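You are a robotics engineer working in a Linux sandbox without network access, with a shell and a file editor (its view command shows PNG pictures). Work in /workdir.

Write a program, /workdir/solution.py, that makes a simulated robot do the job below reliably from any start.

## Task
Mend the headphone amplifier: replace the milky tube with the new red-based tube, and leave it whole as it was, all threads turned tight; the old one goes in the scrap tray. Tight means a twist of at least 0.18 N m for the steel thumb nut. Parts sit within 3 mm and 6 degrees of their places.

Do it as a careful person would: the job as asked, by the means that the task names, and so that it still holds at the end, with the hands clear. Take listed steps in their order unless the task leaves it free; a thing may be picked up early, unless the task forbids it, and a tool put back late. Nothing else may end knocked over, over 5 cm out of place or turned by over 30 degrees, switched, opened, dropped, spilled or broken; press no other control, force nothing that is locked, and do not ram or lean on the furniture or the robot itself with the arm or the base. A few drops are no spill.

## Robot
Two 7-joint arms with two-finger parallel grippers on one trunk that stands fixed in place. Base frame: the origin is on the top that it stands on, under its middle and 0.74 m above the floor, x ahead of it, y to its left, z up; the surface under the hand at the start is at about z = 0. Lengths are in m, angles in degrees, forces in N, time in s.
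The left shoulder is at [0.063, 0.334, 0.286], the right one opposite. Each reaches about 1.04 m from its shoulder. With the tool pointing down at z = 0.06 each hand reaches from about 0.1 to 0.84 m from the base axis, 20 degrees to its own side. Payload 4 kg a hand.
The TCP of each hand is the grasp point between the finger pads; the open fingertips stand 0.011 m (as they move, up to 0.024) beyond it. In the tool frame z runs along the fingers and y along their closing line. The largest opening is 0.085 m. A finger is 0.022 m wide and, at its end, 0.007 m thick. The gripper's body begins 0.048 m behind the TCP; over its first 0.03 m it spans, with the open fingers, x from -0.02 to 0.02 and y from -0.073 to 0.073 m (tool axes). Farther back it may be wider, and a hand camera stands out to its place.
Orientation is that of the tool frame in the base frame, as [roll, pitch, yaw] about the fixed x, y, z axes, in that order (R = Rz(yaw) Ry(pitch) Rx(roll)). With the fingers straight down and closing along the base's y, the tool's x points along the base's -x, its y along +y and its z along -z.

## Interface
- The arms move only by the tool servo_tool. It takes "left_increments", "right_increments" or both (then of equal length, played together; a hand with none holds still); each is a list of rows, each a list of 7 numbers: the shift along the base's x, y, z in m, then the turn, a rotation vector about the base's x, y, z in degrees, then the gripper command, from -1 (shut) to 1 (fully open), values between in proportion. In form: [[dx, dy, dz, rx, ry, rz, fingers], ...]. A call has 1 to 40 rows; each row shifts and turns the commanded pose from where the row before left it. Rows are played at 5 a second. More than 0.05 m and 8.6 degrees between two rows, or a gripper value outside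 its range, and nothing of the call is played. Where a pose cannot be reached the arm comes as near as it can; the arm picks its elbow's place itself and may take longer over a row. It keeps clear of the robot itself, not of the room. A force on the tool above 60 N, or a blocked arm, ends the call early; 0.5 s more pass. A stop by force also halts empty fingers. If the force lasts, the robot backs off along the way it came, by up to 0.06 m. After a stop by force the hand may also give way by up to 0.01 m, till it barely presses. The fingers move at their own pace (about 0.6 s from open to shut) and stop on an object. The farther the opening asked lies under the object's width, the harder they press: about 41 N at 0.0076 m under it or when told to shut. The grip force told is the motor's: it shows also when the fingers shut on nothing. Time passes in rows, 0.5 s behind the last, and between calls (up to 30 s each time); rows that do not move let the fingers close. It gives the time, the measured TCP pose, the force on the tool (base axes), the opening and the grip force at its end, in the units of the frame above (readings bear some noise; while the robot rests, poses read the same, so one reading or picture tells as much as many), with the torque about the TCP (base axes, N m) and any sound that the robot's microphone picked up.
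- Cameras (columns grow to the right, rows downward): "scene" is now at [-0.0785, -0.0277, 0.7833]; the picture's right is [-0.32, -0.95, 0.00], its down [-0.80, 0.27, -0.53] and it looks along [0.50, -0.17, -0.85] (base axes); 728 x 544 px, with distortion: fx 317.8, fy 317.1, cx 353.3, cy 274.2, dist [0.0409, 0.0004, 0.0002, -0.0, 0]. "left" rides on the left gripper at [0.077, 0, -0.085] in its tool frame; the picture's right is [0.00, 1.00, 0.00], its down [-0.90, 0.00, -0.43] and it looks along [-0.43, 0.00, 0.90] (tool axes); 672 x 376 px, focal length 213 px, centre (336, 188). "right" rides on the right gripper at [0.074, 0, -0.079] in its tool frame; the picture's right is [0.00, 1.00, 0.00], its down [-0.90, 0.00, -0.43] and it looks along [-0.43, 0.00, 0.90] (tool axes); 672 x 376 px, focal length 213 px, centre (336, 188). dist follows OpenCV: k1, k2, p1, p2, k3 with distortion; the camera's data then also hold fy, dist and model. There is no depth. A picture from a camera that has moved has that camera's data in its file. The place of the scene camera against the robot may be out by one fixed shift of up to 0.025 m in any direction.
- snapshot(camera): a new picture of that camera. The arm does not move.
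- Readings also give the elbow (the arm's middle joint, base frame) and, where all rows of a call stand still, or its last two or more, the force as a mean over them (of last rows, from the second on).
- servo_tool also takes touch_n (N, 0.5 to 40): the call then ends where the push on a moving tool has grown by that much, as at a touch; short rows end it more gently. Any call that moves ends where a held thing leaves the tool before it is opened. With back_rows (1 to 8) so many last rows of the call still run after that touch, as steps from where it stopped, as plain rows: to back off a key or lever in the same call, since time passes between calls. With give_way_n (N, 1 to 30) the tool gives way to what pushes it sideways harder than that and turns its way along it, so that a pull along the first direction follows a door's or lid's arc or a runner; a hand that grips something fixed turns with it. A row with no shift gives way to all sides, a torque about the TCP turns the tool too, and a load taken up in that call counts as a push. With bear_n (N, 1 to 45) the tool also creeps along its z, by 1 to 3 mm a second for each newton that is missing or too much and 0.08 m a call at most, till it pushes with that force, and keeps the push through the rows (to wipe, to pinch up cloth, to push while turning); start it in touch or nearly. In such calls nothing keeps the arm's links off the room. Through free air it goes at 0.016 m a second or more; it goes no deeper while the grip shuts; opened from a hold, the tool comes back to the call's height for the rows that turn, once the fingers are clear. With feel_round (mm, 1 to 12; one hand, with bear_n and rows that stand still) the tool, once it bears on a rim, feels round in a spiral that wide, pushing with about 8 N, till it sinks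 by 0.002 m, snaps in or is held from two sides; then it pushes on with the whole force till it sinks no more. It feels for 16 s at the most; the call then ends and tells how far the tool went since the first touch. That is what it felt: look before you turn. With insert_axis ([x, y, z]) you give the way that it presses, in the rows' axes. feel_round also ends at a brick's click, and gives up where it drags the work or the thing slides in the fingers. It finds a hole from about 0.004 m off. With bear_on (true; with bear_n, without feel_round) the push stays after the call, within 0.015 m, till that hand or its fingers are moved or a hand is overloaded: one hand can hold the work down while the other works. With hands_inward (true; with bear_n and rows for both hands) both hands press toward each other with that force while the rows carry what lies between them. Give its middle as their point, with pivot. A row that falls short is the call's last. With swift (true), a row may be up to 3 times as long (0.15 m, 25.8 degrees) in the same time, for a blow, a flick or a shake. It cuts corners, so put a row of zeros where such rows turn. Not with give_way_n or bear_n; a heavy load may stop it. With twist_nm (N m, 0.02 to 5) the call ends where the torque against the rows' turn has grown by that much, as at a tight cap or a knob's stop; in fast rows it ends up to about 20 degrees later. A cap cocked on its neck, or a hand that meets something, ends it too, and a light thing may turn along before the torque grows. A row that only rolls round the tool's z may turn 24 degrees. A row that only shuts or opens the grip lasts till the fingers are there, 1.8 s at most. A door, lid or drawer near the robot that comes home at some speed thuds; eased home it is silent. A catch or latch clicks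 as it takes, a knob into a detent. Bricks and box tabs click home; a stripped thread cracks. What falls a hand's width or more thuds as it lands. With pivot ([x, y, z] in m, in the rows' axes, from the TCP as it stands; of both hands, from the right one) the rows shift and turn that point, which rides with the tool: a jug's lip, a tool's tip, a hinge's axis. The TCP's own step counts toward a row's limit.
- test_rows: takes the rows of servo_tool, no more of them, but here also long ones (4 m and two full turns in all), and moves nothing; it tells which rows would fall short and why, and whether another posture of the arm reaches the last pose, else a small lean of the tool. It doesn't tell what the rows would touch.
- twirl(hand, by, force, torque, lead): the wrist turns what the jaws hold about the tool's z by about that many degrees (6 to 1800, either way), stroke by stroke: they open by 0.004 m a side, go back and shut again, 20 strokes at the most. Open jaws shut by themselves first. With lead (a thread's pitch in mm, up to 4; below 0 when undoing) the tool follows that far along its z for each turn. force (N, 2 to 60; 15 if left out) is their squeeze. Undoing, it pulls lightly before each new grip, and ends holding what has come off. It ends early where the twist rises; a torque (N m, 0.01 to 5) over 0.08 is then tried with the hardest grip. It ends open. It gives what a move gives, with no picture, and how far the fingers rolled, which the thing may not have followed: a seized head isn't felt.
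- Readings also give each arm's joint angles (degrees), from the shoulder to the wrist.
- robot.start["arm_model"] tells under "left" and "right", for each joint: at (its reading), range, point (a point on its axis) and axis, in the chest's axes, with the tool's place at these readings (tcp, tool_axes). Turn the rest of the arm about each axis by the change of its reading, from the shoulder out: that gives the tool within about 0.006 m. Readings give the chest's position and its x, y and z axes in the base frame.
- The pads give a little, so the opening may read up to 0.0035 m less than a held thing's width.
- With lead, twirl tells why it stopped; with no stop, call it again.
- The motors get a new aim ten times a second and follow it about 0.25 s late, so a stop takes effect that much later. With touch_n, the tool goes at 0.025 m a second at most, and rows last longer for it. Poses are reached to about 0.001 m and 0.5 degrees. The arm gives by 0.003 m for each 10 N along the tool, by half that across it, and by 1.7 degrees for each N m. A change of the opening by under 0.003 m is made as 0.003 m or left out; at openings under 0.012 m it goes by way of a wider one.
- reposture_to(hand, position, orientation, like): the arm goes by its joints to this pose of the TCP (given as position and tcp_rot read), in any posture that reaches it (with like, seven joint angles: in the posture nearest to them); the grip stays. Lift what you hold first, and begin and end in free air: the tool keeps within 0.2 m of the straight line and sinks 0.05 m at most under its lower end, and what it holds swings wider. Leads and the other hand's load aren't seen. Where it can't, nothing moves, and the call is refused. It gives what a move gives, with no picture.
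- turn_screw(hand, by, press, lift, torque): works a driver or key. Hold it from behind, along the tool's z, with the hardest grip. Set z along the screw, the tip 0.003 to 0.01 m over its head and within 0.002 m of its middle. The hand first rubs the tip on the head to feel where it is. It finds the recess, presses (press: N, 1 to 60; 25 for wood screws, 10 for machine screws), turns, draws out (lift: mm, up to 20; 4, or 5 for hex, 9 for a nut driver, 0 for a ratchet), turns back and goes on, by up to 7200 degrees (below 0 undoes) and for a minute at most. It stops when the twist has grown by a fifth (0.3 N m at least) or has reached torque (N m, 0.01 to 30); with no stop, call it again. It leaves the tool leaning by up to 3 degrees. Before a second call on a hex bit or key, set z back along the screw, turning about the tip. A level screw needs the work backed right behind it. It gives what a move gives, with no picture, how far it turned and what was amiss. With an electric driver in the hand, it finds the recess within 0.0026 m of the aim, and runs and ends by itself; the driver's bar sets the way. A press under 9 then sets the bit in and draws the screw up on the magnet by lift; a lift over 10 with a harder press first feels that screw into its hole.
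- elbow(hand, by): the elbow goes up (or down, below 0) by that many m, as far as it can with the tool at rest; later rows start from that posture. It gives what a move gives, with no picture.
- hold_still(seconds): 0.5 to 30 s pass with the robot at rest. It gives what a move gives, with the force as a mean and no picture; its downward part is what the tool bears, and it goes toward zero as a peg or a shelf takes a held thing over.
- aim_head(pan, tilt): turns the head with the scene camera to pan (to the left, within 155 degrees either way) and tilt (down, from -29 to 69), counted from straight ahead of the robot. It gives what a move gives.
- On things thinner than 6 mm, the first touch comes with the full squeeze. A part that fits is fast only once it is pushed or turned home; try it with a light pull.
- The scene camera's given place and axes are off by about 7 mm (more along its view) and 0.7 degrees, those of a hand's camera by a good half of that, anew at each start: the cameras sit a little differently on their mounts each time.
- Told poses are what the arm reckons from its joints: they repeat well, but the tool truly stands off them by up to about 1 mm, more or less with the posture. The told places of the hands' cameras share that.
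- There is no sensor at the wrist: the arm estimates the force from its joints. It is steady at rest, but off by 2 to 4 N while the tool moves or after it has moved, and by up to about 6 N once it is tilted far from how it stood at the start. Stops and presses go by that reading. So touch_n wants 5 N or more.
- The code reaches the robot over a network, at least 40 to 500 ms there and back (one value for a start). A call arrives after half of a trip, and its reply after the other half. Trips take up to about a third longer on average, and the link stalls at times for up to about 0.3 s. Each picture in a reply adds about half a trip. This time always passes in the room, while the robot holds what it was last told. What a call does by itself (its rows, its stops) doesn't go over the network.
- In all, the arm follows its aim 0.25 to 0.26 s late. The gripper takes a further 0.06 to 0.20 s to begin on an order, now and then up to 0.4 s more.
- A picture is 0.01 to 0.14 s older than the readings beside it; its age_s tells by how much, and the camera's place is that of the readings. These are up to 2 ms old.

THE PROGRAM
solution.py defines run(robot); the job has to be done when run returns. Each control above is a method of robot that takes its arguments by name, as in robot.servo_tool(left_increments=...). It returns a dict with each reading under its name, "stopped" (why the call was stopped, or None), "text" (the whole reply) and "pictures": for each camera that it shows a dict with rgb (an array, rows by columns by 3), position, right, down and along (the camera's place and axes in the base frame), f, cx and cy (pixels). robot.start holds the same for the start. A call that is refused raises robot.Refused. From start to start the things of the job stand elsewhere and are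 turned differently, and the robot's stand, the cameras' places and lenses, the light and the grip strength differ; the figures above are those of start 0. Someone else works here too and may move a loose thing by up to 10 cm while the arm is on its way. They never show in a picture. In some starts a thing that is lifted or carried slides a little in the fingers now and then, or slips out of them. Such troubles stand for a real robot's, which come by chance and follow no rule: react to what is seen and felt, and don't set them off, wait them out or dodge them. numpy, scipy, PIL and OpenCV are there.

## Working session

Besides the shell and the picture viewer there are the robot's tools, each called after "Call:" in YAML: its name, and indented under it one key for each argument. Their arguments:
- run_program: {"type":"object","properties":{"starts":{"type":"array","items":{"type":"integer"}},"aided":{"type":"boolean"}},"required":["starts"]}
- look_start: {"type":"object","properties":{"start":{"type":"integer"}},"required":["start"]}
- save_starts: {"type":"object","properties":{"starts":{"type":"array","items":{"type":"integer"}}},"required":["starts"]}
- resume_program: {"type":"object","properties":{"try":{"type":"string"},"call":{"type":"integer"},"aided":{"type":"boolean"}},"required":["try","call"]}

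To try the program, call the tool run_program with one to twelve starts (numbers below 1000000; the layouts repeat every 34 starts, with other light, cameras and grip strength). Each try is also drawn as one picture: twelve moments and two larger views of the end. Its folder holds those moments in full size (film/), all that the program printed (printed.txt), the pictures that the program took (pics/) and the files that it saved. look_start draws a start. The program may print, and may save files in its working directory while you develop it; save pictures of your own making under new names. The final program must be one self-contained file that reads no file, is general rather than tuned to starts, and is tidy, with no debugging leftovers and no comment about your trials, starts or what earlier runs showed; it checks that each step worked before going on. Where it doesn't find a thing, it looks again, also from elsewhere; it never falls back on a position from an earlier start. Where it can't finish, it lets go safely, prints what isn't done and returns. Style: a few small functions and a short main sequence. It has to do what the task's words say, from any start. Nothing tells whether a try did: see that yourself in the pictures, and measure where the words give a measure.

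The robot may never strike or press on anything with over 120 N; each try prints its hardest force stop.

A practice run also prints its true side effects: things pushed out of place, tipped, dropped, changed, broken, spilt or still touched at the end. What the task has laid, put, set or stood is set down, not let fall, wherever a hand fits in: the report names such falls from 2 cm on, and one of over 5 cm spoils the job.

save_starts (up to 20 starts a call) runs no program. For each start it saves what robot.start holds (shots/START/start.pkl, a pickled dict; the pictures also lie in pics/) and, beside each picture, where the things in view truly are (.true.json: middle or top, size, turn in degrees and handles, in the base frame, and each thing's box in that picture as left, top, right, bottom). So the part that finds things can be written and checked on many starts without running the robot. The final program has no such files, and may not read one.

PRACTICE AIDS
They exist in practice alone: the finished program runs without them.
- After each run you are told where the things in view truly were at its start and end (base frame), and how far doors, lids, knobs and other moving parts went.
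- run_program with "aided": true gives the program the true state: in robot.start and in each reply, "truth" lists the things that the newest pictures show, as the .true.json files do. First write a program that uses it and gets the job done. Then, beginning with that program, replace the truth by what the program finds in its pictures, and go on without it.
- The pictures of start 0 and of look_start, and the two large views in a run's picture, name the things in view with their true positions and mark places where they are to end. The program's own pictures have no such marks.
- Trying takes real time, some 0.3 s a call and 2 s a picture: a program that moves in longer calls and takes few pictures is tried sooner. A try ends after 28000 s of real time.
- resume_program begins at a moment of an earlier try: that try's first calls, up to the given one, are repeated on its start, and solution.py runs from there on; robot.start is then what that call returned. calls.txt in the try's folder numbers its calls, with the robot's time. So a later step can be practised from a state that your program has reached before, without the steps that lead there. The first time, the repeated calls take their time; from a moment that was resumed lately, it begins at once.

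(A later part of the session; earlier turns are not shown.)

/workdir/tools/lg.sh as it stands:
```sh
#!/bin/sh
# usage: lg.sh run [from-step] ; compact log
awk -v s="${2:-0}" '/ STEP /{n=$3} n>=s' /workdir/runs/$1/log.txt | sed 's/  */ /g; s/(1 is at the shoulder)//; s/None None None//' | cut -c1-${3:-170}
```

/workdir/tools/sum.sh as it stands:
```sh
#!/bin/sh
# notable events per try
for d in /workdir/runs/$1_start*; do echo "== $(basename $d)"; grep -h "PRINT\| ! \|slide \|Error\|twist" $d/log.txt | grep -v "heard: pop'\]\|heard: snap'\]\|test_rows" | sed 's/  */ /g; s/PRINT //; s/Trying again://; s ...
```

Call:
run_program:
  starts: [21,0,1,3,4,5,6,9,10,14,18,22]
  aided: true

```text
start 21: the program ran to its end; ended at 1280 s after 565 calls; force stops 0; side effects: none; picture: runs/040_start21/film.png
truly, at the start (base frame, m): tube shield middle [0.233, 0.25, 0.097], turned -90.0 degrees; tube cage middle [0.233, 0.25, 0.105], turned -90.0 degrees; red-based tube middle [0.14, 0.017, 0.014], turned 91.0 degrees; steel thumb nut middle [0.233, 0.322, 0.158], turned -90.0 degrees; steel thumb nut middle [0.233, 0.178, 0.158], turned -90.0 degrees; amp leaflet middle [0.578, -0.111, 0.133], turned -86.0 degrees; blue tape carton middle [0.615, 0.51, 0.009], turned -93.0 degrees; red tape carton middle [0.62, 0.67, 0.009], turned -86.0 degrees; scrap tray middle [0.225, 0.468, 0.023], turned -90.0 degrees; headphone amplifier middle [0.265, 0.25, 0.085], turned -90.0 degrees; black project board middle [0.31, 0.25, 0.011], turned -90.0 degrees
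truly, at the end (base frame, m): tube shield middle [0.232, 0.25, 0.097], turned -90.0 degrees; retainer bar middle [0.232, 0.249, 0.142], turned -90.0 degrees; tube cage middle [0.232, 0.25, 0.105], turned -90.0 degrees; steel thumb nut middle [0.232, 0.322, 0.158], turned -96.0 degrees; steel thumb nut middle [0.232, 0.178, 0.158], turned -41.0 degrees; milky tube middle [0.23, 0.465, 0.028], turned 152.0 degrees; scrap top [0.225, 0.468, 0.014], turned -90.0 degrees; orange patch plug middle [0.14, 0.813, 0.006], turned 0.0 degrees; orange patch plug middle [0.1, 0.813, 0.006], turned 0.0 degrees; white patch plug middle [0.0, 0.813, 0.006], turned 0.0 degrees; scrap tray middle [0.225, 0.468, 0.023], turned -90.0 degrees; blue patch lead middle [0.05, 0.857, 0.003]; purple patch lead middle [0.19, 0.858, 0.003]; white patch plug middle [-0.04, 0.813, 0.006], turned 0.0 degrees; small brown tray middle [0.148, -0.418, 0.009], turned -90.0 degrees; orange patch lead middle [0.12, 0.913, 0.003]
end 18 cpu 47

start 0: the program ran to its end; ended at 1082 s after 583 calls; force stops 0; side effects: none; picture: runs/040_start0/film.png
truly, at the start (base frame, m): tube shield middle [0.366, -0.129, 0.097], turned 135.0 degrees; tube cage middle [0.366, -0.129, 0.105], turned 135.0 degrees; output tube middle [0.395, -0.159, 0.096], turned 135.0 degrees; output tube middle [0.336, -0.1, 0.096], turned 135.0 degrees; red-based tube middle [0.315, 0.068, 0.014], turned -23.0 degrees; steel thumb nut middle [0.416, -0.18, 0.158], turned 135.0 degrees; steel thumb nut middle [0.315, -0.078, 0.158], turned 135.0 degrees; scrap top [0.525, -0.278, 0.014], turned 135.0 degrees; headphone amplifier middle [0.343, -0.152, 0.085], turned 135.0 degrees; blue tape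 carton middle [0.279, -0.583, 0.009], turned 132.0 degrees; scrap tray middle [0.525, -0.278, 0.023], turned 135.0 degrees; red tape carton middle [0.389, -0.7, 0.009], turned 139.0 degrees; black project board middle [0.311, -0.184, 0.011], turned 135.0 degrees
truly, at the end (base frame, m): tube cage middle [0.364, -0.126, 0.105], turned 137.0 degrees; red-based tube middle [0.364, -0.127, 0.096], turned 54.0 degrees; steel thumb nut middle [0.416, -0.176, 0.158], turned 1.0 degrees; steel thumb nut middle [0.312, -0.077, 0.158], turned -69.0 degrees; milky tube middle [0.526, -0.274, 0.028], turned -157.0 degrees; scrap top [0.525, -0.277, 0.014], turned 135.0 degrees; blue tape carton middle [0.279, -0.583, 0.009], turned 132.0 degrees; red tape carton middle [0.389, -0.7, 0.009], turned 139.0 degrees
end 18 cpu 53

start 1: the program ran to its end; ended at 1040 s after 613 calls; force stops 0; side effects: none; picture: runs/040_start1/film.png
truly, at the start (base frame, m): tube shield middle [0.183, -0.1, 0.097], turned -90.0 degrees; tube cage middle [0.183, -0.1, 0.105], turned -90.0 degrees; red-based tube middle [0.197, -0.302, 0.024], turned 46.0 degrees; steel thumb nut middle [0.183, -0.028, 0.158], turned -90.0 degrees; steel thumb nut middle [0.183, -0.172, 0.158], turned -90.0 degrees; scrap top [0.175, 0.118, 0.014], turned -90.0 degrees; blue tape carton middle [0.565, 0.16, 0.009], turned -93.0 degrees; amp leaflet middle [0.539, -0.575, 0.133], turned -88.0 degrees; headphone amplifier middle [0.215, -0.1, 0.085], turned -90.0 degrees; black project board middle [0.26, -0.1, 0.011], turned -90.0 degrees
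truly, at the end (base frame, m): tube shield middle [0.182, -0.1, 0.097], turned -90.0 degrees; tube cage middle [0.181, -0.1, 0.105], turned -90.0 degrees; steel thumb nut middle [0.182, -0.028, 0.158], turned -100.0 degrees; steel thumb nut middle [0.182, -0.172, 0.158], turned 75.0 degrees; milky tube middle [0.174, 0.109, 0.028], turned 138.0 degrees; scrap top [0.175, 0.117, 0.014], turned -90.0 degrees; yellow band t-shirt middle [0.273, -0.665, 0.035], its own corners (two of the hem, then the upper outer ends) [[0.193, -0.659, 0.002], [0.272, -0.639, 0.001], [0.291, -0.763, 0.001], [0.213, -0.592, 0.003]], the middle of its top edge [0.366, -0.717, 0.002], 18% lying open; small brown tray middle [0.098, -0.768, 0.009], turned -90.0 degrees; blue patch plug middle [0.02, 0.607, 0.006], turned 0.0 degrees; orange patch lead middle [0.07, 0.563, 0.003]; blue patch plug middle [-0.02, 0.607, 0.006], turned 0.0 degrees; blue patch lead middle [0.0, 0.507, 0.003]; orange patch plug middle [0.05, 0.463, 0.006], turned 0.0 degrees; orange cloth middle [0.31, 0.534, 0.018], its own corners [[0.297, 0.542, 0.001], [0.24, 0.448, 0.002], [0.333, 0.529, 0.003], [0.354, 0.663, -0.001]], 29% lying open; white patch lead middle [-0.07, 0.562, 0.003]; white patch plug middle [-0.05, 0.463, 0.006], turned 0.0 degrees
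end 18 cpu 90

start 3: the program ran to its end; ended at 989 s after 540 calls; force stops 0; side effects: none; picture: runs/040_start3/film.png
truly, at the start (base frame, m): tube shield middle [0.183, -0.1, 0.097], turned -90.0 degrees; tube cage middle [0.183, -0.1, 0.105], turned -90.0 degrees; red-based tube middle [0.087, -0.117, 0.014], turned 140.0 degrees; steel thumb nut middle [0.183, -0.028, 0.158], turned -90.0 degrees; steel thumb nut middle [0.183, -0.172, 0.158], turned -90.0 degrees; scrap top [0.175, 0.118, 0.014], turned -90.0 degrees; amp leaflet middle [0.518, -0.476, 0.133], turned -92.0 degrees; blue tape carton middle [0.565, 0.16, 0.009], turned -93.0 degrees; red tape carton middle [0.57, 0.32, 0.009], turned -86.0 degrees; yellow band t-shirt middle [0.273, -0.665, 0.035], its own corners (two of the hem, then the upper outer ends) [[0.193, -0.659, 0.002], [0.272, -0.639, 0.001], [0.291, -0.763, 0.001], [0.213, -0.592, 0.003]], the middle of its top edge [0.366, -0.717, 0.002], 18% lying open; headphone amplifier middle [0.215, -0.1, 0.085], turned -90.0 degrees
truly, at the end (base frame, m): tube shield middle [0.182, -0.1, 0.097], turned -90.0 degrees; tube cage middle [0.183, -0.099, 0.105], turned -90.0 degrees; steel thumb nut middle [0.183, -0.028, 0.158], turned 176.0 degrees; steel thumb nut middle [0.182, -0.172, 0.158], turned 74.0 degrees; milky tube middle [0.172, 0.115, 0.028], turned -15.0 degrees; scrap top [0.175, 0.118, 0.014], turned -90.0 degrees; yellow band t-shirt middle [0.273, -0.665, 0.035], its own corners (two of the hem, then the upper outer ends) [[0.193, -0.659, 0.002], [0.272, -0.639, 0.001], [0.291, -0.763, 0.001], [0.213, -0.592, 0.003]], the middle of its top edge [0.366, -0.717, 0.002], 18% lying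 open; purple patch plug middle [0.16, 0.607, 0.006], turned 0.0 degrees; small brown tray middle [0.098, -0.768, 0.009], turned -90.0 degrees; blue patch plug middle [0.02, 0.607, 0.006], turned 0.0 degrees; orange patch lead middle [0.07, 0.563, 0.003]; blue patch plug middle [-0.02, 0.607, 0.006], turned 0.0 degrees; blue patch lead middle [0.0, 0.507, 0.003]; orange patch plug middle [0.05, 0.463, 0.006], turned 0.0 degrees; orange cloth middle [0.31, 0.534, 0.018], its own corners [[0.297, 0.542, 0.001], [0.24, 0.448, 0.002], [0.333, 0.529, 0.003], [0.354, 0.663, -0.001]], 29% lying open; white patch lead middle [-0.07, 0.562, 0.003]
end 18 cpu 51

start 4: the program ran to its end; ended at 1390 s after 809 calls; force stops 0; side effects: none; picture: runs/040_start4/film.png
truly, at the start (base frame, m): tube shield middle [0.366, -0.129, 0.097], turned 135.0 degrees; tube cage middle [0.366, -0.129, 0.105], turned 135.0 degrees; output tube middle [0.395, -0.159, 0.096], turned 135.0 degrees; output tube middle [0.336, -0.1, 0.096], turned 135.0 degrees; red-based tube middle [0.326, 0.056, 0.014], turned 32.0 degrees; steel thumb nut middle [0.416, -0.18, 0.158], turned 135.0 degrees; steel thumb nut middle [0.315, -0.078, 0.158], turned 135.0 degrees; scrap top [0.525, -0.278, 0.014], turned 135.0 degrees; headphone amplifier middle [0.343, -0.152, 0.085], turned 135.0 degrees; black project board middle [0.311, -0.184, 0.011], turned 135.0 degrees; scrap tray middle [0.525, -0.278, 0.023], turned 135.0 degrees
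truly, at the end (base frame, m): tube shield middle [0.361, -0.132, 0.097], turned 135.0 degrees; tube cage middle [0.362, -0.133, 0.105], turned 134.0 degrees; output tube middle [0.391, -0.163, 0.096], turned 135.0 degrees; output tube middle [0.332, -0.103, 0.096], turned 135.0 degrees; red-based tube middle [0.361, -0.133, 0.096], turned -179.0 degrees; steel thumb nut middle [0.412, -0.184, 0.158], turned 14.0 degrees; steel thumb nut middle [0.311, -0.082, 0.158], turned -97.0 degrees; milky tube middle [0.521, -0.277, 0.028], turned 4.0 degrees; scrap top [0.525, -0.278, 0.014], turned 135.0 degrees; blue tape carton middle [0.279, -0.583, 0.009], turned 132.0 degrees; red tape carton middle [0.389, -0.7, 0.009], turned 139.0 degrees
the shield does not go into its place
the shield does not go into its place
end 18 cpu 96

start 5: the program ran to its end; ended at 1079 s after 576 calls; force stops 0; side effects: none; picture: runs/040_start5/film.png
truly, at the start (base frame, m): tube shield middle [0.183, -0.1, 0.097], turned -90.0 degrees; tube cage middle [0.183, -0.1, 0.105], turned -90.0 degrees; output tube middle [0.183, -0.058, 0.096], turned -90.0 degrees; steel thumb nut middle [0.183, -0.028, 0.158], turned -90.0 degrees; steel thumb nut middle [0.183, -0.172, 0.158], turned -90.0 degrees; scrap top [0.175, 0.118, 0.014], turned -90.0 degrees; amp leaflet middle [0.538, -0.54, 0.133], turned -90.0 degrees; blue tape carton middle [0.565, 0.16, 0.009], turned -93.0 degrees; yellow band t-shirt middle [0.273, -0.665, 0.035], its own corners (two of the hem, then the upper outer ends) [[0.193, -0.659, 0.002], [0.272, -0.639, 0.001], [0.291, -0.763, 0.001], [0.213, -0.592, 0.003]], the middle of its top edge [0.366, -0.717, 0.002], 18% lying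 open; headphone amplifier middle [0.215, -0.1, 0.085], turned -90.0 degrees; black project board middle [0.26, -0.1, 0.011], turned -90.0 degrees
truly, at the end (base frame, m): tube shield middle [0.18, -0.1, 0.097], turned -91.0 degrees; tube cage middle [0.18, -0.099, 0.105], turned -91.0 degrees; steel thumb nut middle [0.182, -0.027, 0.158], turned 175.0 degrees; steel thumb nut middle [0.18, -0.171, 0.158], turned 80.0 degrees; milky tube middle [0.168, 0.117, 0.028], turned -26.0 degrees; scrap top [0.174, 0.118, 0.014], turned -90.0 degrees; yellow band t-shirt middle [0.273, -0.665, 0.035], its own corners (two of the hem, then the upper outer ends) [[0.193, -0.659, 0.002], [0.272, -0.639, 0.001], [0.291, -0.763, 0.001], [0.213, -0.592, 0.003]], the middle of its top edge [0.366, -0.717, 0.002], 18% lying open; small brown tray middle [0.098, -0.768, 0.009], turned -90.0 degrees; blue patch plug middle [0.02, 0.607, 0.006], turned 0.0 degrees; orange patch lead middle [0.07, 0.563, 0.003]; blue patch plug middle [-0.02, 0.607, 0.006], turned 0.0 degrees; blue patch lead middle [0.0, 0.507, 0.003]; orange patch plug middle [0.05, 0.463, 0.006], turned 0.0 degrees; orange cloth middle [0.31, 0.534, 0.018], its own corners [[0.297, 0.542, 0.001], [0.24, 0.448, 0.002], [0.333, 0.529, 0.003], [0.354, 0.663, -0.001]], 29% lying open; white patch lead middle [-0.07, 0.562, 0.003]; white patch plug middle [-0.05, 0.463, 0.006], turned 0.0 degrees
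end 18 cpu 52

start 6: the program ran to its end; ended at 1329 s after 562 calls; force stops 0; side effects: none; picture: runs/040_start6/film.png
truly, at the start (base frame, m): tube shield middle [0.183, -0.1, 0.097], turned -90.0 degrees; tube cage middle [0.183, -0.1, 0.105], turned -90.0 degrees; red-based tube middle [0.153, -0.272, 0.024], turned -12.0 degrees; steel thumb nut middle [0.183, -0.028, 0.158], turned -90.0 degrees; steel thumb nut middle [0.183, -0.172, 0.158], turned -90.0 degrees; scrap top [0.175, 0.118, 0.014], turned -90.0 degrees; amp leaflet middle [0.52, -0.5, 0.133], turned -89.0 degrees; blue tape carton middle [0.565, 0.16, 0.009], turned -93.0 degrees; headphone amplifier middle [0.215, -0.1, 0.085], turned -90.0 degrees
truly, at the end (base frame, m): tube shield middle [0.358, -0.049, 0.048], turned -90.0 degrees; retainer bar middle [0.26, -0.099, 0.118], turned -90.0 degrees; tube cage middle [0.341, 0.086, 0.056], turned -90.0 degrees; output tube middle [0.181, -0.058, 0.096], turned -89.0 degrees; output tube middle [0.182, -0.142, 0.096], turned -89.0 degrees; red-based tube middle [0.342, 0.015, 0.046], turned 20.0 degrees; steel thumb nut middle [0.267, 0.055, 0.018], turned -14.0 degrees; steel thumb nut middle [0.267, 0.115, 0.018], turned -15.0 degrees; milky tube middle [0.193, 0.091, 0.028], turned 32.0 degrees; scrap top [0.175, 0.118, 0.014], turned -90.0 degrees; yellow band t-shirt middle [0.273, -0.665, 0.035], its own corners (two of the hem, then the upper outer ends) [[0.193, -0.659, 0.002], [0.272, -0.639, 0.001], [0.291, -0.763, 0.001], [0.213, -0.592, 0.003]], the middle of its top edge [0.366, -0.717, 0.002], 18% lying open; small brown tray middle [0.098, -0.768, 0.009], turned -90.0 degrees; blue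 patch plug middle [0.02, 0.607, 0.006], turned 0.0 degrees; orange patch lead middle [0.07, 0.563, 0.003]; blue patch plug middle [-0.02, 0.607, 0.006], turned 0.0 degrees; blue patch lead middle [0.0, 0.507, 0.003]
there is no way to move the new tube
there is no way to move the new tube
the new tube was not found
the new tube was not found
the new tube was not found
the new tube was not found
the new tube was not found
the new tube was not found
the new tube was not found
the new tube was not found
the new tube was not found
Not done: the new tube could not be put in its seat
end 11 cpu 151

start 9: the program ran to its end; ended at 1255 s after 574 calls; force stops 0; side effects: none; picture: runs/040_start9/film.png
truly, at the start (base frame, m): tube shield middle [0.183, -0.1, 0.097], turned -90.0 degrees; tube cage middle [0.183, -0.1, 0.105], turned -90.0 degrees; red-based tube middle [0.122, -0.243, 0.021], turned 140.0 degrees; steel thumb nut middle [0.183, -0.028, 0.158], turned -90.0 degrees; steel thumb nut middle [0.183, -0.172, 0.158], turned -90.0 degrees; scrap top [0.175, 0.118, 0.014], turned -90.0 degrees; headphone amplifier middle [0.215, -0.1, 0.085], turned -90.0 degrees; blue tape carton middle [0.565, 0.16, 0.009], turned -93.0 degrees; amp leaflet middle [0.534, -0.557, 0.133], turned -93.0 degrees; black project board middle [0.26, -0.1, 0.011], turned -90.0 degrees
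truly, at the end (base frame, m): tube shield middle [0.18, -0.102, 0.097], turned -89.0 degrees; tube cage middle [0.18, -0.102, 0.105], turned -90.0 degrees; steel thumb nut middle [0.18, -0.03, 0.158], turned 177.0 degrees; steel thumb nut middle [0.181, -0.174, 0.158], turned 80.0 degrees; milky tube middle [0.159, 0.119, 0.028], turned -29.0 degrees; scrap top [0.174, 0.117, 0.014], turned -90.0 degrees; yellow band t-shirt middle [0.273, -0.665, 0.035], its own corners (two of the hem, then the upper outer ends) [[0.193, -0.659, 0.002], [0.272, -0.639, 0.001], [0.291, -0.763, 0.001], [0.213, -0.592, 0.003]], the middle of its top edge [0.366, -0.717, 0.002], 18% lying open; blue patch plug middle [0.02, 0.607, 0.006], turned 0.0 degrees; small brown tray middle [0.098, -0.768, 0.009], turned -90.0 degrees; orange patch lead middle [0.07, 0.563, 0.003]; blue patch plug middle [-0.02, 0.607, 0.006], turned 0.0 degrees; blue patch lead middle [0.0, 0.507, 0.003]; orange patch plug middle [0.05, 0.463, 0.006], turned 0.0 degrees; orange cloth middle [0.31, 0.534, 0.018], its own corners [[0.297, 0.542, 0.001], [0.24, 0.448, 0.002], [0.333, 0.529, 0.003], [0.354, 0.663, -0.001]], 29% lying open; white patch lead middle [-0.07, 0.562, 0.003]; white patch plug middle [-0.05, 0.463, 0.006], turned 0.0 degrees
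the new tube slipped out of the fingers
end 18 cpu 81

start 10: the program ran to its end; ended at 1118 s after 577 calls; force stops 0; side effects: none; picture: runs/040_start10/film.png
truly, at the start (base frame, m): tube shield middle [0.233, 0.25, 0.097], turned -90.0 degrees; tube cage middle [0.233, 0.25, 0.105], turned -90.0 degrees; output tube middle [0.233, 0.292, 0.096], turned -90.0 degrees; output tube middle [0.233, 0.208, 0.096], turned -90.0 degrees; red-based tube middle [0.074, -0.073, 0.014], turned -141.0 degrees; steel thumb nut middle [0.233, 0.322, 0.158], turned -90.0 degrees; steel thumb nut middle [0.233, 0.178, 0.158], turned -90.0 degrees; scrap top [0.225, 0.468, 0.014], turned -90.0 degrees; headphone amplifier middle [0.265, 0.25, 0.085], turned -90.0 degrees; scrap tray middle [0.225, 0.468, 0.023], turned -90.0 degrees; black project board middle [0.31, 0.25, 0.011], turned -90.0 degrees; red tape carton middle [0.62, 0.67, 0.009], turned -86.0 degrees; amp leaflet middle [0.593, -0.15, 0.133], turned -90.0 degrees; blue tape carton middle [0.615, 0.51, 0.009], turned -93.0 degrees; orange cloth middle [0.36, 0.884, 0.018], its own corners [[0.347, 0.892, 0.001], [0.29, 0.798, 0.002], [0.383, 0.879, 0.003], [0.404, 1.013, -0.001]], 29% lying open
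truly, at the end (base frame, m): tube shield middle [0.231, 0.248, 0.097], turned -90.0 degrees; retainer bar middle [0.231, 0.25, 0.142], turned -90.0 degrees; tube cage middle [0.231, 0.25, 0.105], turned -90.0 degrees; output tube middle [0.231, 0.207, 0.096], turned -90.0 degrees; red-based tube middle [0.231, 0.249, 0.096], turned -166.0 degrees; steel thumb nut middle [0.231, 0.321, 0.158], turned 84.0 degrees; steel thumb nut middle [0.231, 0.177, 0.158], turned 78.0 degrees; milky tube middle [0.234, 0.463, 0.028], turned -154.0 degrees; scrap top [0.225, 0.468, 0.014], turned -90.0 degrees; orange patch plug middle [0.14, 0.813, 0.006], turned 0.0 degrees; orange patch plug middle [0.1, 0.813, 0.006], turned 0.0 degrees; white patch plug middle [0.0, 0.813, 0.006], turned 0.0 degrees; scrap tray middle [0.225, 0.468, 0.023], turned -90.0 degrees; blue patch lead middle [0.05, 0.857, 0.003]; purple patch lead middle [0.19, 0.858, 0.003]; white patch plug middle [-0.04, 0.813, 0.006], turned 0.0 degrees
the right thumb nut does not come to rest where it should
end 18 cpu 49

start 14: the program ran to its end; ended at 1043 s after 613 calls; force stops 0; side effects: none; picture: runs/040_start14/film.png
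truly, at the start (base frame, m): tube shield middle [0.183, -0.1, 0.097], turned -90.0 degrees; tube cage middle [0.183, -0.1, 0.105], turned -90.0 degrees; output tube middle [0.183, -0.058, 0.096], turned -90.0 degrees; red-based tube middle [0.072, -0.226, 0.014], turned -111.0 degrees; steel thumb nut middle [0.183, -0.028, 0.158], turned -90.0 degrees; steel thumb nut middle [0.183, -0.172, 0.158], turned -90.0 degrees; scrap top [0.175, 0.118, 0.014], turned -90.0 degrees; headphone amplifier middle [0.215, -0.1, 0.085], turned -90.0 degrees; blue tape carton middle [0.565, 0.16, 0.009], turned -93.0 degrees; black project board middle [0.26, -0.1, 0.011], turned -90.0 degrees; amp leaflet middle [0.532, -0.565, 0.133], turned -91.0 degrees
truly, at the end (base frame, m): tube shield middle [0.187, -0.099, 0.097], turned -91.0 degrees; tube cage middle [0.187, -0.099, 0.105], turned -91.0 degrees; output tube middle [0.187, -0.057, 0.096], turned -91.0 degrees; steel thumb nut middle [0.188, -0.027, 0.158], turned 139.0 degrees; steel thumb nut middle [0.184, -0.171, 0.158], turned 83.0 degrees; milky tube middle [0.173, 0.114, 0.028], turned -9.0 degrees; scrap top [0.175, 0.118, 0.014], turned -90.0 degrees; yellow band t-shirt middle [0.273, -0.665, 0.035], its own corners (two of the hem, then the upper outer ends) [[0.193, -0.659, 0.002], [0.272, -0.639, 0.001], [0.291, -0.763, 0.001], [0.213, -0.592, 0.003]], the middle of its top edge [0.366, -0.717, 0.002], 18% lying open; small brown tray middle [0.098, -0.768, 0.009], turned -90.0 degrees; blue patch plug middle [0.02, 0.607, 0.006], turned 0.0 degrees; orange patch lead middle [0.07, 0.563, 0.003]; blue patch plug middle [-0.02, 0.607, 0.006], turned 0.0 degrees; blue patch lead middle [0.0, 0.507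, 0.003]; orange patch plug middle [0.05, 0.463, 0.006], turned 0.0 degrees; orange cloth middle [0.31, 0.534, 0.018], its own corners [[0.297, 0.542, 0.001], [0.24, 0.448, 0.002], [0.333, 0.529, 0.003], [0.354, 0.663, -0.001]], 29% lying open; white patch lead middle [-0.07, 0.562, 0.003]
end 18 cpu 46

start 18: the program ran to its end; ended at 1266 s after 569 calls; force stops 0; side effects: none; picture: runs/040_start18/film.png
truly, at the start (base frame, m): tube shield middle [0.183, -0.1, 0.097], turned -90.0 degrees; tube cage middle [0.183, -0.1, 0.105], turned -90.0 degrees; output tube middle [0.183, -0.058, 0.096], turned -90.0 degrees; output tube middle [0.183, -0.142, 0.096], turned -90.0 degrees; red-based tube middle [0.129, -0.488, 0.014], turned -117.0 degrees; steel thumb nut middle [0.183, -0.028, 0.158], turned -90.0 degrees; steel thumb nut middle [0.183, -0.172, 0.158], turned -90.0 degrees; scrap top [0.175, 0.118, 0.014], turned -90.0 degrees; blue tape carton middle [0.565, 0.16, 0.009], turned -93.0 degrees; headphone amplifier middle [0.215, -0.1, 0.085], turned -90.0 degrees; black project board middle [0.26, -0.1, 0.011], turned -90.0 degrees; amp leaflet middle [0.519, -0.566, 0.133], turned -91.0 degrees
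truly, at the end (base frame, m): tube shield middle [0.359, -0.05, 0.048], turned -90.0 degrees; retainer bar middle [0.26, -0.099, 0.118], turned -90.0 degrees; tube cage middle [0.344, 0.086, 0.056], turned -90.0 degrees; output tube middle [0.181, -0.057, 0.096], turned -90.0 degrees; output tube middle [0.182, -0.141, 0.096], turned -90.0 degrees; red-based tube middle [0.344, 0.014, 0.046], turned 35.0 degrees; steel thumb nut middle [0.269, 0.052, 0.018], turned -14.0 degrees; steel thumb nut middle [0.269, 0.113, 0.018], turned -14.0 degrees; milky tube middle [0.175, 0.112, 0.028], turned 136.0 degrees; scrap top [0.175, 0.118, 0.014], turned -90.0 degrees; yellow band t-shirt middle [0.273, -0.665, 0.035], its own corners (two of the hem, then the upper outer ends) [[0.193, -0.659, 0.002], [0.272, -0.639, 0.001], [0.291, -0.763, 0.001], [0.213, -0.592, 0.003]], the middle of its top edge [0.366, -0.717, 0.002], 18% lying open; small brown tray middle [0.098, -0.768, 0.009], turned -90.0 degrees; blue patch plug middle [0.02, 0.607, 0.006], turned 0.0 degrees; orange patch lead middle [0.07, 0.563, 0.003]; blue patch plug middle [-0.02, 0.607, 0.006], turned 0.0 degrees; blue patch lead middle [0.0, 0.507, 0.003]
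there is no way to move the new tube
the new tube was not found
the new tube was not found
the new tube was not found
the new tube was not found
the new tube was not found
the new tube was not found
the new tube was not found
the new tube was not found
the new tube was not found
Not done: the new tube could not be put in its seat
end 11 cpu 90

start 22: the program ran to its end; ended at 1075 s after 560 calls; force stops 0; side effects: none; picture: runs/040_start22/film.png
truly, at the start (base frame, m): tube shield middle [0.183, -0.1, 0.097], turned -90.0 degrees; tube cage middle [0.183, -0.1, 0.105], turned -90.0 degrees; red-based tube middle [0.081, -0.186, 0.014], turned 83.0 degrees; steel thumb nut middle [0.183, -0.028, 0.158], turned -90.0 degrees; steel thumb nut middle [0.183, -0.172, 0.158], turned -90.0 degrees; scrap top [0.175, 0.118, 0.014], turned -90.0 degrees; amp leaflet middle [0.529, -0.43, 0.133], turned -95.0 degrees; yellow band t-shirt middle [0.273, -0.665, 0.035], its own corners (two of the hem, then the upper outer ends) [[0.193, -0.659, 0.002], [0.272, -0.639, 0.001], [0.291, -0.763, 0.001], [0.213, -0.592, 0.003]], the middle of its top edge [0.366, -0.717, 0.002], 18% lying open
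truly, at the end (base frame, m): tube shield middle [0.183, -0.099, 0.097], turned -91.0 degrees; tube cage middle [0.184, -0.098, 0.105], turned -91.0 degrees; steel thumb nut middle [0.185, -0.026, 0.158], turned 174.0 degrees; steel thumb nut middle [0.182, -0.17, 0.158], turned 81.0 degrees; milky tube middle [0.164, 0.12, 0.028], turned -26.0 degrees; scrap top [0.175, 0.118, 0.014], turned -90.0 degrees; yellow band t-shirt middle [0.273, -0.665, 0.035], its own corners (two of the hem, then the upper outer ends) [[0.193, -0.659, 0.002], [0.272, -0.639, 0.001], [0.291, -0.763, 0.001], [0.213, -0.592, 0.003]], the middle of its top edge [0.366, -0.717, 0.002], 18% lying open; blue patch plug middle [0.02, 0.607, 0.006], turned 0.0 degrees; small brown tray middle [0.098, -0.768, 0.009], turned -90.0 degrees; orange patch lead middle [0.07, 0.563, 0.003]; blue patch plug middle [-0.02, 0.607, 0.006], turned 0.0 degrees; blue patch lead middle [0.0, 0.507, 0.003]; orange cloth middle [0.31, 0.534, 0.018], its own corners [[0.297, 0.542, 0.001], [0.24, 0.448, 0.002], [0.333, 0.529, 0.003], [0.354, 0.663, -0.001]], 29% lying open; white patch lead middle [-0.07, 0.562, 0.003]; white patch plug middle [-0.05, 0.463, 0.006], turned 0.0 degrees
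end 18 cpu 56
```

```bash
cd /workdir && tools/sum.sh 040 130 8; tools/lg.sh 040_start18 3 150 | grep -v "standing\|twist\|free?\|held\|slide" | head -60
```

```text
== 040_start0
[261] slide servo_tool left thumb nut [-1. 1. -3.] tilt 0 z 0.203
t-0.07,-0.01 t-0.04,0.01 t0.23,0.35 t0.15,0.35 t-0.08,-0.01 t0.00,0.07 t-0.06,0.06 t0.20,0.41 t0.11,0.25 [1073] Done: the new tube is in, both thumb nuts are tight and the milky tube lies in the scrap tray.

== 040_start1
[459] slide servo_tool right thumb nut [-0. -1. -3.] tilt 0 z 0.202
t0.07,0.14 t0.09,0.15 t0.47,0.68 t0.32,0.48 t0.14,0.26 t0.12,0.21 t0.33,0.54 t0.39,0.53 [1030] Done: the new tube is in, both thumb nuts are tight and the milky tube lies in the scrap tray.

== 040_start10
[415]  the right thumb nut does not come to rest where it should
t0.21,0.26 t0.23,0.32 t0.38,0.51 t0.39,0.54 t0.23,0.30 t0.21,0.27 t0.40,0.55 t0.46,0.58 [1106] Done: the new tube is in, both thumb nuts are tight and the milky tube lies in the scrap tray.

== 040_start14
t0.01,0.08 t-0.03,0.09 t-0.09,0.01 t-0.07,-0.03 t-0.07,0.07 t-0.07,0.11 t0.22,0.34 t0.18,0.38 t0.05,0.18 t-0.03,0.06 t-0.05,0.04 t-0.02,0.12 t0.24,0.37 [1024] slide servo_tool right thumb nut [-3. 1. -1.] tilt 0 z 0.159
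t0.15,0.30 [1031] Done: the new tube is in, both thumb nuts are tight and the milky tube lies in the scrap tray.

== 040_start18
[301] slide servo_tool left thumb nut [-3. -1. 1.] tilt 0 z 0.165
[310] slide servo_tool left thumb nut [ 0. -2. 1.] tilt 1 z 0.202
[577]  there is no way to move the new tube
[636]  the new tube was not found
[713]  the new tube was not found
[791]  the new tube was not found
[870]  the new tube was not found
[947]  the new tube was not found

== 040_start21
t-0.05,0.01 t-0.02,0.01 t-0.06,-0.01 t0.21,0.30 t0.18,0.27 t-0.01,0.05 t-0.04,0.06 t0.18,0.28 t0.18,0.28 [1269] Done: the new tube is in, both thumb nuts are tight and the milky tube lies in the scrap tray.

== 040_start22
t-0.00,0.06 t-0.08,-0.04 t0.24,0.45 t0.15,0.29 t-0.07,-0.01 t-0.04,0.01 t0.16,0.29 t0.13,0.28 [1063] Done: the new tube is in, both thumb nuts are tight and the milky tube lies in the scrap tray.

== 040_start3
t0.07,0.16 t0.05,0.08 t0.30,0.47 t0.32,0.47 t-0.01,0.04 t0.01,0.04 t0.36,0.47 t0.34,0.47 [978] Done: the new tube is in, both thumb nuts are tight and the milky tube lies in the scrap tray.

== 040_start4
[657] slide servo_tool shield [-1. 2. 2.] tilt 0 z 0.133
[730]  the shield does not go into its place
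[776] slide servo_tool shield [-2. 2. 2.] tilt 0 z 0.133
[853]  the shield does not go into its place
t-0.15,-0.04 t-0.09,0.00 t-0.15,-0.08 t0.06,0.26 t-0.06,0.08 t0.04,0.18 t0.17,0.28 t-0.18,-0.12 t-0.07,0.07 t-0.07,0.07 t-0.18,-0.12 t-0.12,-0.02 t0.10,0.34 t0.01,0.13 [1381] Done: the new tube is in, both thumb nuts are tight and the milky tube lies in the scrap tray.

== 040_start5
[449] slide servo_tool right thumb nut [-0. -1. -5.] tilt 0 z 0.202
[717] slide servo_tool cage [ 0. 0. -3.] tilt 0 z 0.241
t-0.01,0.07 t-0.08,0.01 t0.12,0.30 t0.19,0.26 t-0.07,0.05 t-0.07,0.07 t0.18,0.28 [1063] slide servo_tool right thumb nut [-2. 2. 1.] tilt 0 z 0.157
t0.06,0.24 [1067] Done: the new tube is in, both thumb nuts are tight and the milky tube lies in the scrap tray.

== 040_start6
[52]  there is no way to move the new tube
[606]  there is no way to move the new tube
[669]  the new tube was not found
[749]  the new tube was not found
[829]  the new tube was not found
[909]  the new tube was not found
[990]  the new tube was not found
[1073]  the new tube was not found

== 040_start9
[91] slide servo_tool new tube [ 10. 4. -22.] tilt 98 z 0.045
[91] ! servo_tool ['stopped in row 7 (left hand): the held thing left the tool'] [0.1255, -0.2427, 0.0636] [0.4, -1.4, 0.0] 0.0182
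[91]  the new tube slipped out of the fingers
t0.09,0.12 t0.06,0.15 t0.32,0.48 t0.27,0.44 t0.07,0.13 t0.06,0.13 t0.30,0.45 t0.28,0.42 [1242] Done: the new tube is in, both thumb nuts are tight and the milky tube lies in the scrap tray.

[69] STEP 3 transfer new tube
[69] plan left new tube on_the_mat 0.85 None 
[69] plan right new tube on_the_mat 0.85 None 
[69] plan left new tube laid_on_the_mat 0.97 None cpu 11.5
[69] plan right new tube laid_on_the_mat 0.97 -200.0 124.5 24.0 / -90 90 0 hold -15.7 0.7 32.1 / -0 64 -3 cpu 7.8
[94] #9 tube 0.49 397.9 -24.2 14.5 / 178 89 69 err [-3.2 1.5 -0.2] tilt 92
[94] #9 tube 0.50 397.0 -24.0 14.5 / -179 89 75 err [-3.4 0.8 -0.2] tilt 92
[100] took 0.0275 28.8 q [-24. 40. 33. 138. -18. 31. 52.] F [-1.7 0.3 0.1]
[121] push True from -199.8 124.0 113.8 / -17 90 73 to -200.5 125.1 23.6 / -17 90 73 F [-0.6 -2. 0.7]
[121] let go new tube -200.5 125.1 23.6 / -17 90 73 F [-0.6 -2. 0.7] w 0.0273
[123] #10 tube 0.42 -195.4 128.2 24.5 / -179 89 -90 err [ 3.7 -0.1 -0.2] tilt 92
[123] #10 tube 0.43 -194.4 128.5 24.5 / -180 89 -90 err [ 4. -0.7 -0.3] tilt 92
[146] #11 tube 0.52 -195.1 126.1 24.6 / 180 89 -90 err [ 1.6 0.2 -0.1] tilt 92
[146] #11 tube 0.53 -195.1 126.0 24.6 / 180 89 -90 err [ 1.5 0.3 -0.1] tilt 92
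[146] plan left new tube on_the_mat 0.85 -110.0 160.0 10.0 / 0 0 -60 hold -12.0 0.0 59.4 / 180 -42 0 cpu 11.0
[162] #12 tube 0.39 -195.1 125.8 24.6 / 180 89 -90 err [ 1.3 0.5 -0.2] tilt 92
[162] #12 tube 0.40 -195.0 126.0 24.6 / 180 89 -90 err [ 1.4 0.4 -0.1] tilt 92
[169] took 0.026 34.3 q [ 31. 65. 16. 73. -27. 93. -6.] F [-2. -0.3 4.1]
[186] push True from -110.4 159.8 99.9 / 0 0 -60 to -110.0 159.5 11.7 / 0 -0 -60 F [-1.2 -0.9 1.2]
[186] let go new tube -110.0 159.5 11.7 / 0 -0 -60 F [-1.2 -0.9 1.2] w 0.0255
[188] #13 tube 0.67 -110.2 160.8 10.0 / 0 0 90 err [ 0.7 0.3 -0.5]
[188] plan left cage on_the_mat 0 -185.0 160.0 10.0 / 0 0 -0 hold 0.0 0.0 86.0 / 180 0 0 
[188] STEP 4 transfer left thumb nut
[188] plan left left thumb nut on_the_mat 0.85 -155.0 85.0 10.0 / 0 0 180 hold 0.0 0.0 26.0 / 180 0 -30 cpu 1.3
[203] took 0.026 34.0 q [ 74. 18. 5. 111. -2. 51. 52.] F [-0.4 2. 2.1]
[318] push True from -155.0 85.4 99.8 / 0 -0 -180 to -154.5 84.8 9.1 / 0 -0 -180 F [ 0.2 -0.3 1.7]
[318] let go left thumb nut -154.4 84.7 9.1 / -0 -0 -180 F [ 0.2 -0.3 1.7] w 0.0253
[320] STEP 5 transfer right thumb nut
[320] plan left right thumb nut on_the_mat 0.85 -215.0 85.0 10.0 / 0 0 -0 hold 0.0 0.0 26.0 / 180 0 90 
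[332] took 0.026 34.3 q [ 84. 34. 14. 84. -9. 63. -70.] F [ 0.6 -0.6 1. ]
[457] push True from -213.6 88.4 99.3 / 0 -0 -0 to -212.7 88.0 10.5 / 0 -0 -0 F [ 0.8 -0.6 0.6]
[457] let go right thumb nut -214.4 85.3 10.5 / 0 -0 0 F [ 0.8 -0.6 0.6] w 0.0253
[460] STEP 6 transfer cage
[460] plan left cage on_the_mat 0.85 -185.0 160.0 10.0 / 0 0 -0 hold 0.0 0.0 86.0 / 180 0 0 
[470] took 0.0561 34.6 q [ 79. 29. 7. 100. -5. 51. 20.] F [-0.3 0.5 0.6]
[484] push True from -183.2 163.4 100.6 / 0 0 -1 to -183.6 162.7 10.2 / 0 0 0 F [-0.6 -1. 0.7]
[484] let go cage -185.2 159.8 10.2 / 0 0 0 F [-0.6 -1. 0.7] w 0.0561
[487] STEP 7 transfer retainer bar
[487] plan left retainer bar on_the_mat 0.85 -1.1 76.1 115.0 / 0 0 0 hold 0.0 0.0 25.0 / 180 0 0 
[499] took 0.018 24.0 q [80. 27. 8. 99. -4. 54. 20.] F [0.6 0. 0.4]
[509] push True from -0.1 78.1 195.1 / -0 0 0 to 0.6 77.5 114.0 / -0 0 -0 F [-0.5 -0.1 0.6]
[509] let go retainer bar -0.7 75.8 114.0 / -0 0 0 F [-0.5 -0.1 0.6] w 0.018
[512] STEP 8 transfer shield
[512] plan left shield on_the_mat 0.85 -50.0 175.0 10.0 / 0 0 -0 hold 0.0 0.0 73.0 / 180 0 0 
[522] took 0.0381 34.4 q [ 78. 30. 6. 102. -4. 48. 20.] F [ 0.3 -0.6 0.3]
[536] push True from -49.4 176.3 100.7 / 0 0 -1 to -48.4 178.1 10.0 / 0 0 0 F [ 0.4 -0.6 0.3]
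[536] let go shield -50.0 176.0 10.0 / 0 0 0 F [ 0.4 -0.6 0.3] w 0.0381
[538] STEP 9 find scrap tray
[542] STEP 10 transfer milky tube
[542] plan left milky tube in_the_tray 0.85 -243.9 6.4 22.5 / 0 52 -30 hold 0.0 0.0 62.0 / 180 0 0 
[555] took 0.026 30.8 q [ 77. 31. 4. 102. -3. 47. 18.] F [ 0.8 -0.6 1.1]
[557] ! servo_tool ['heard: pop'] [0.1815, -0.0988, 0.1475] [0.8, 0.0, -0.3] 0.026
[569] push True from -243.1 9.9 112.2 / 0 52 -30 to -242.7 10.1 20.4 / 0 52 -30 F [3.4 0.1 0.4]
[569] let go milky tube -243.7 6.7 20.4 / 0 52 -30 F [3.4 0.1 0.4] w 0.026
[572] #33 tube 0.50 -243.9 8.6 28.5 / 177 89 150 err [ 1.3 0.6 -0.2] tilt 92
[572] #33 tube 0.51 -243.0 8.4 28.6 / 178 89 150 err [ 0.5 -0.1 -0.1] tilt 92
[577] #34 tube 0.50 -243.2 9.0 28.6 / -179 89 152 err [ 0.7 0.4 -0.1] tilt 92
[577] #34 tube 0.50 -243.5 8.4 28.5 / -177 89 155 err [ 0.9 0.2 -0.2] tilt 92
[577] STEP 11 transfer new tube
[577] plan left new tube in_its_seat 0.85 None 
```

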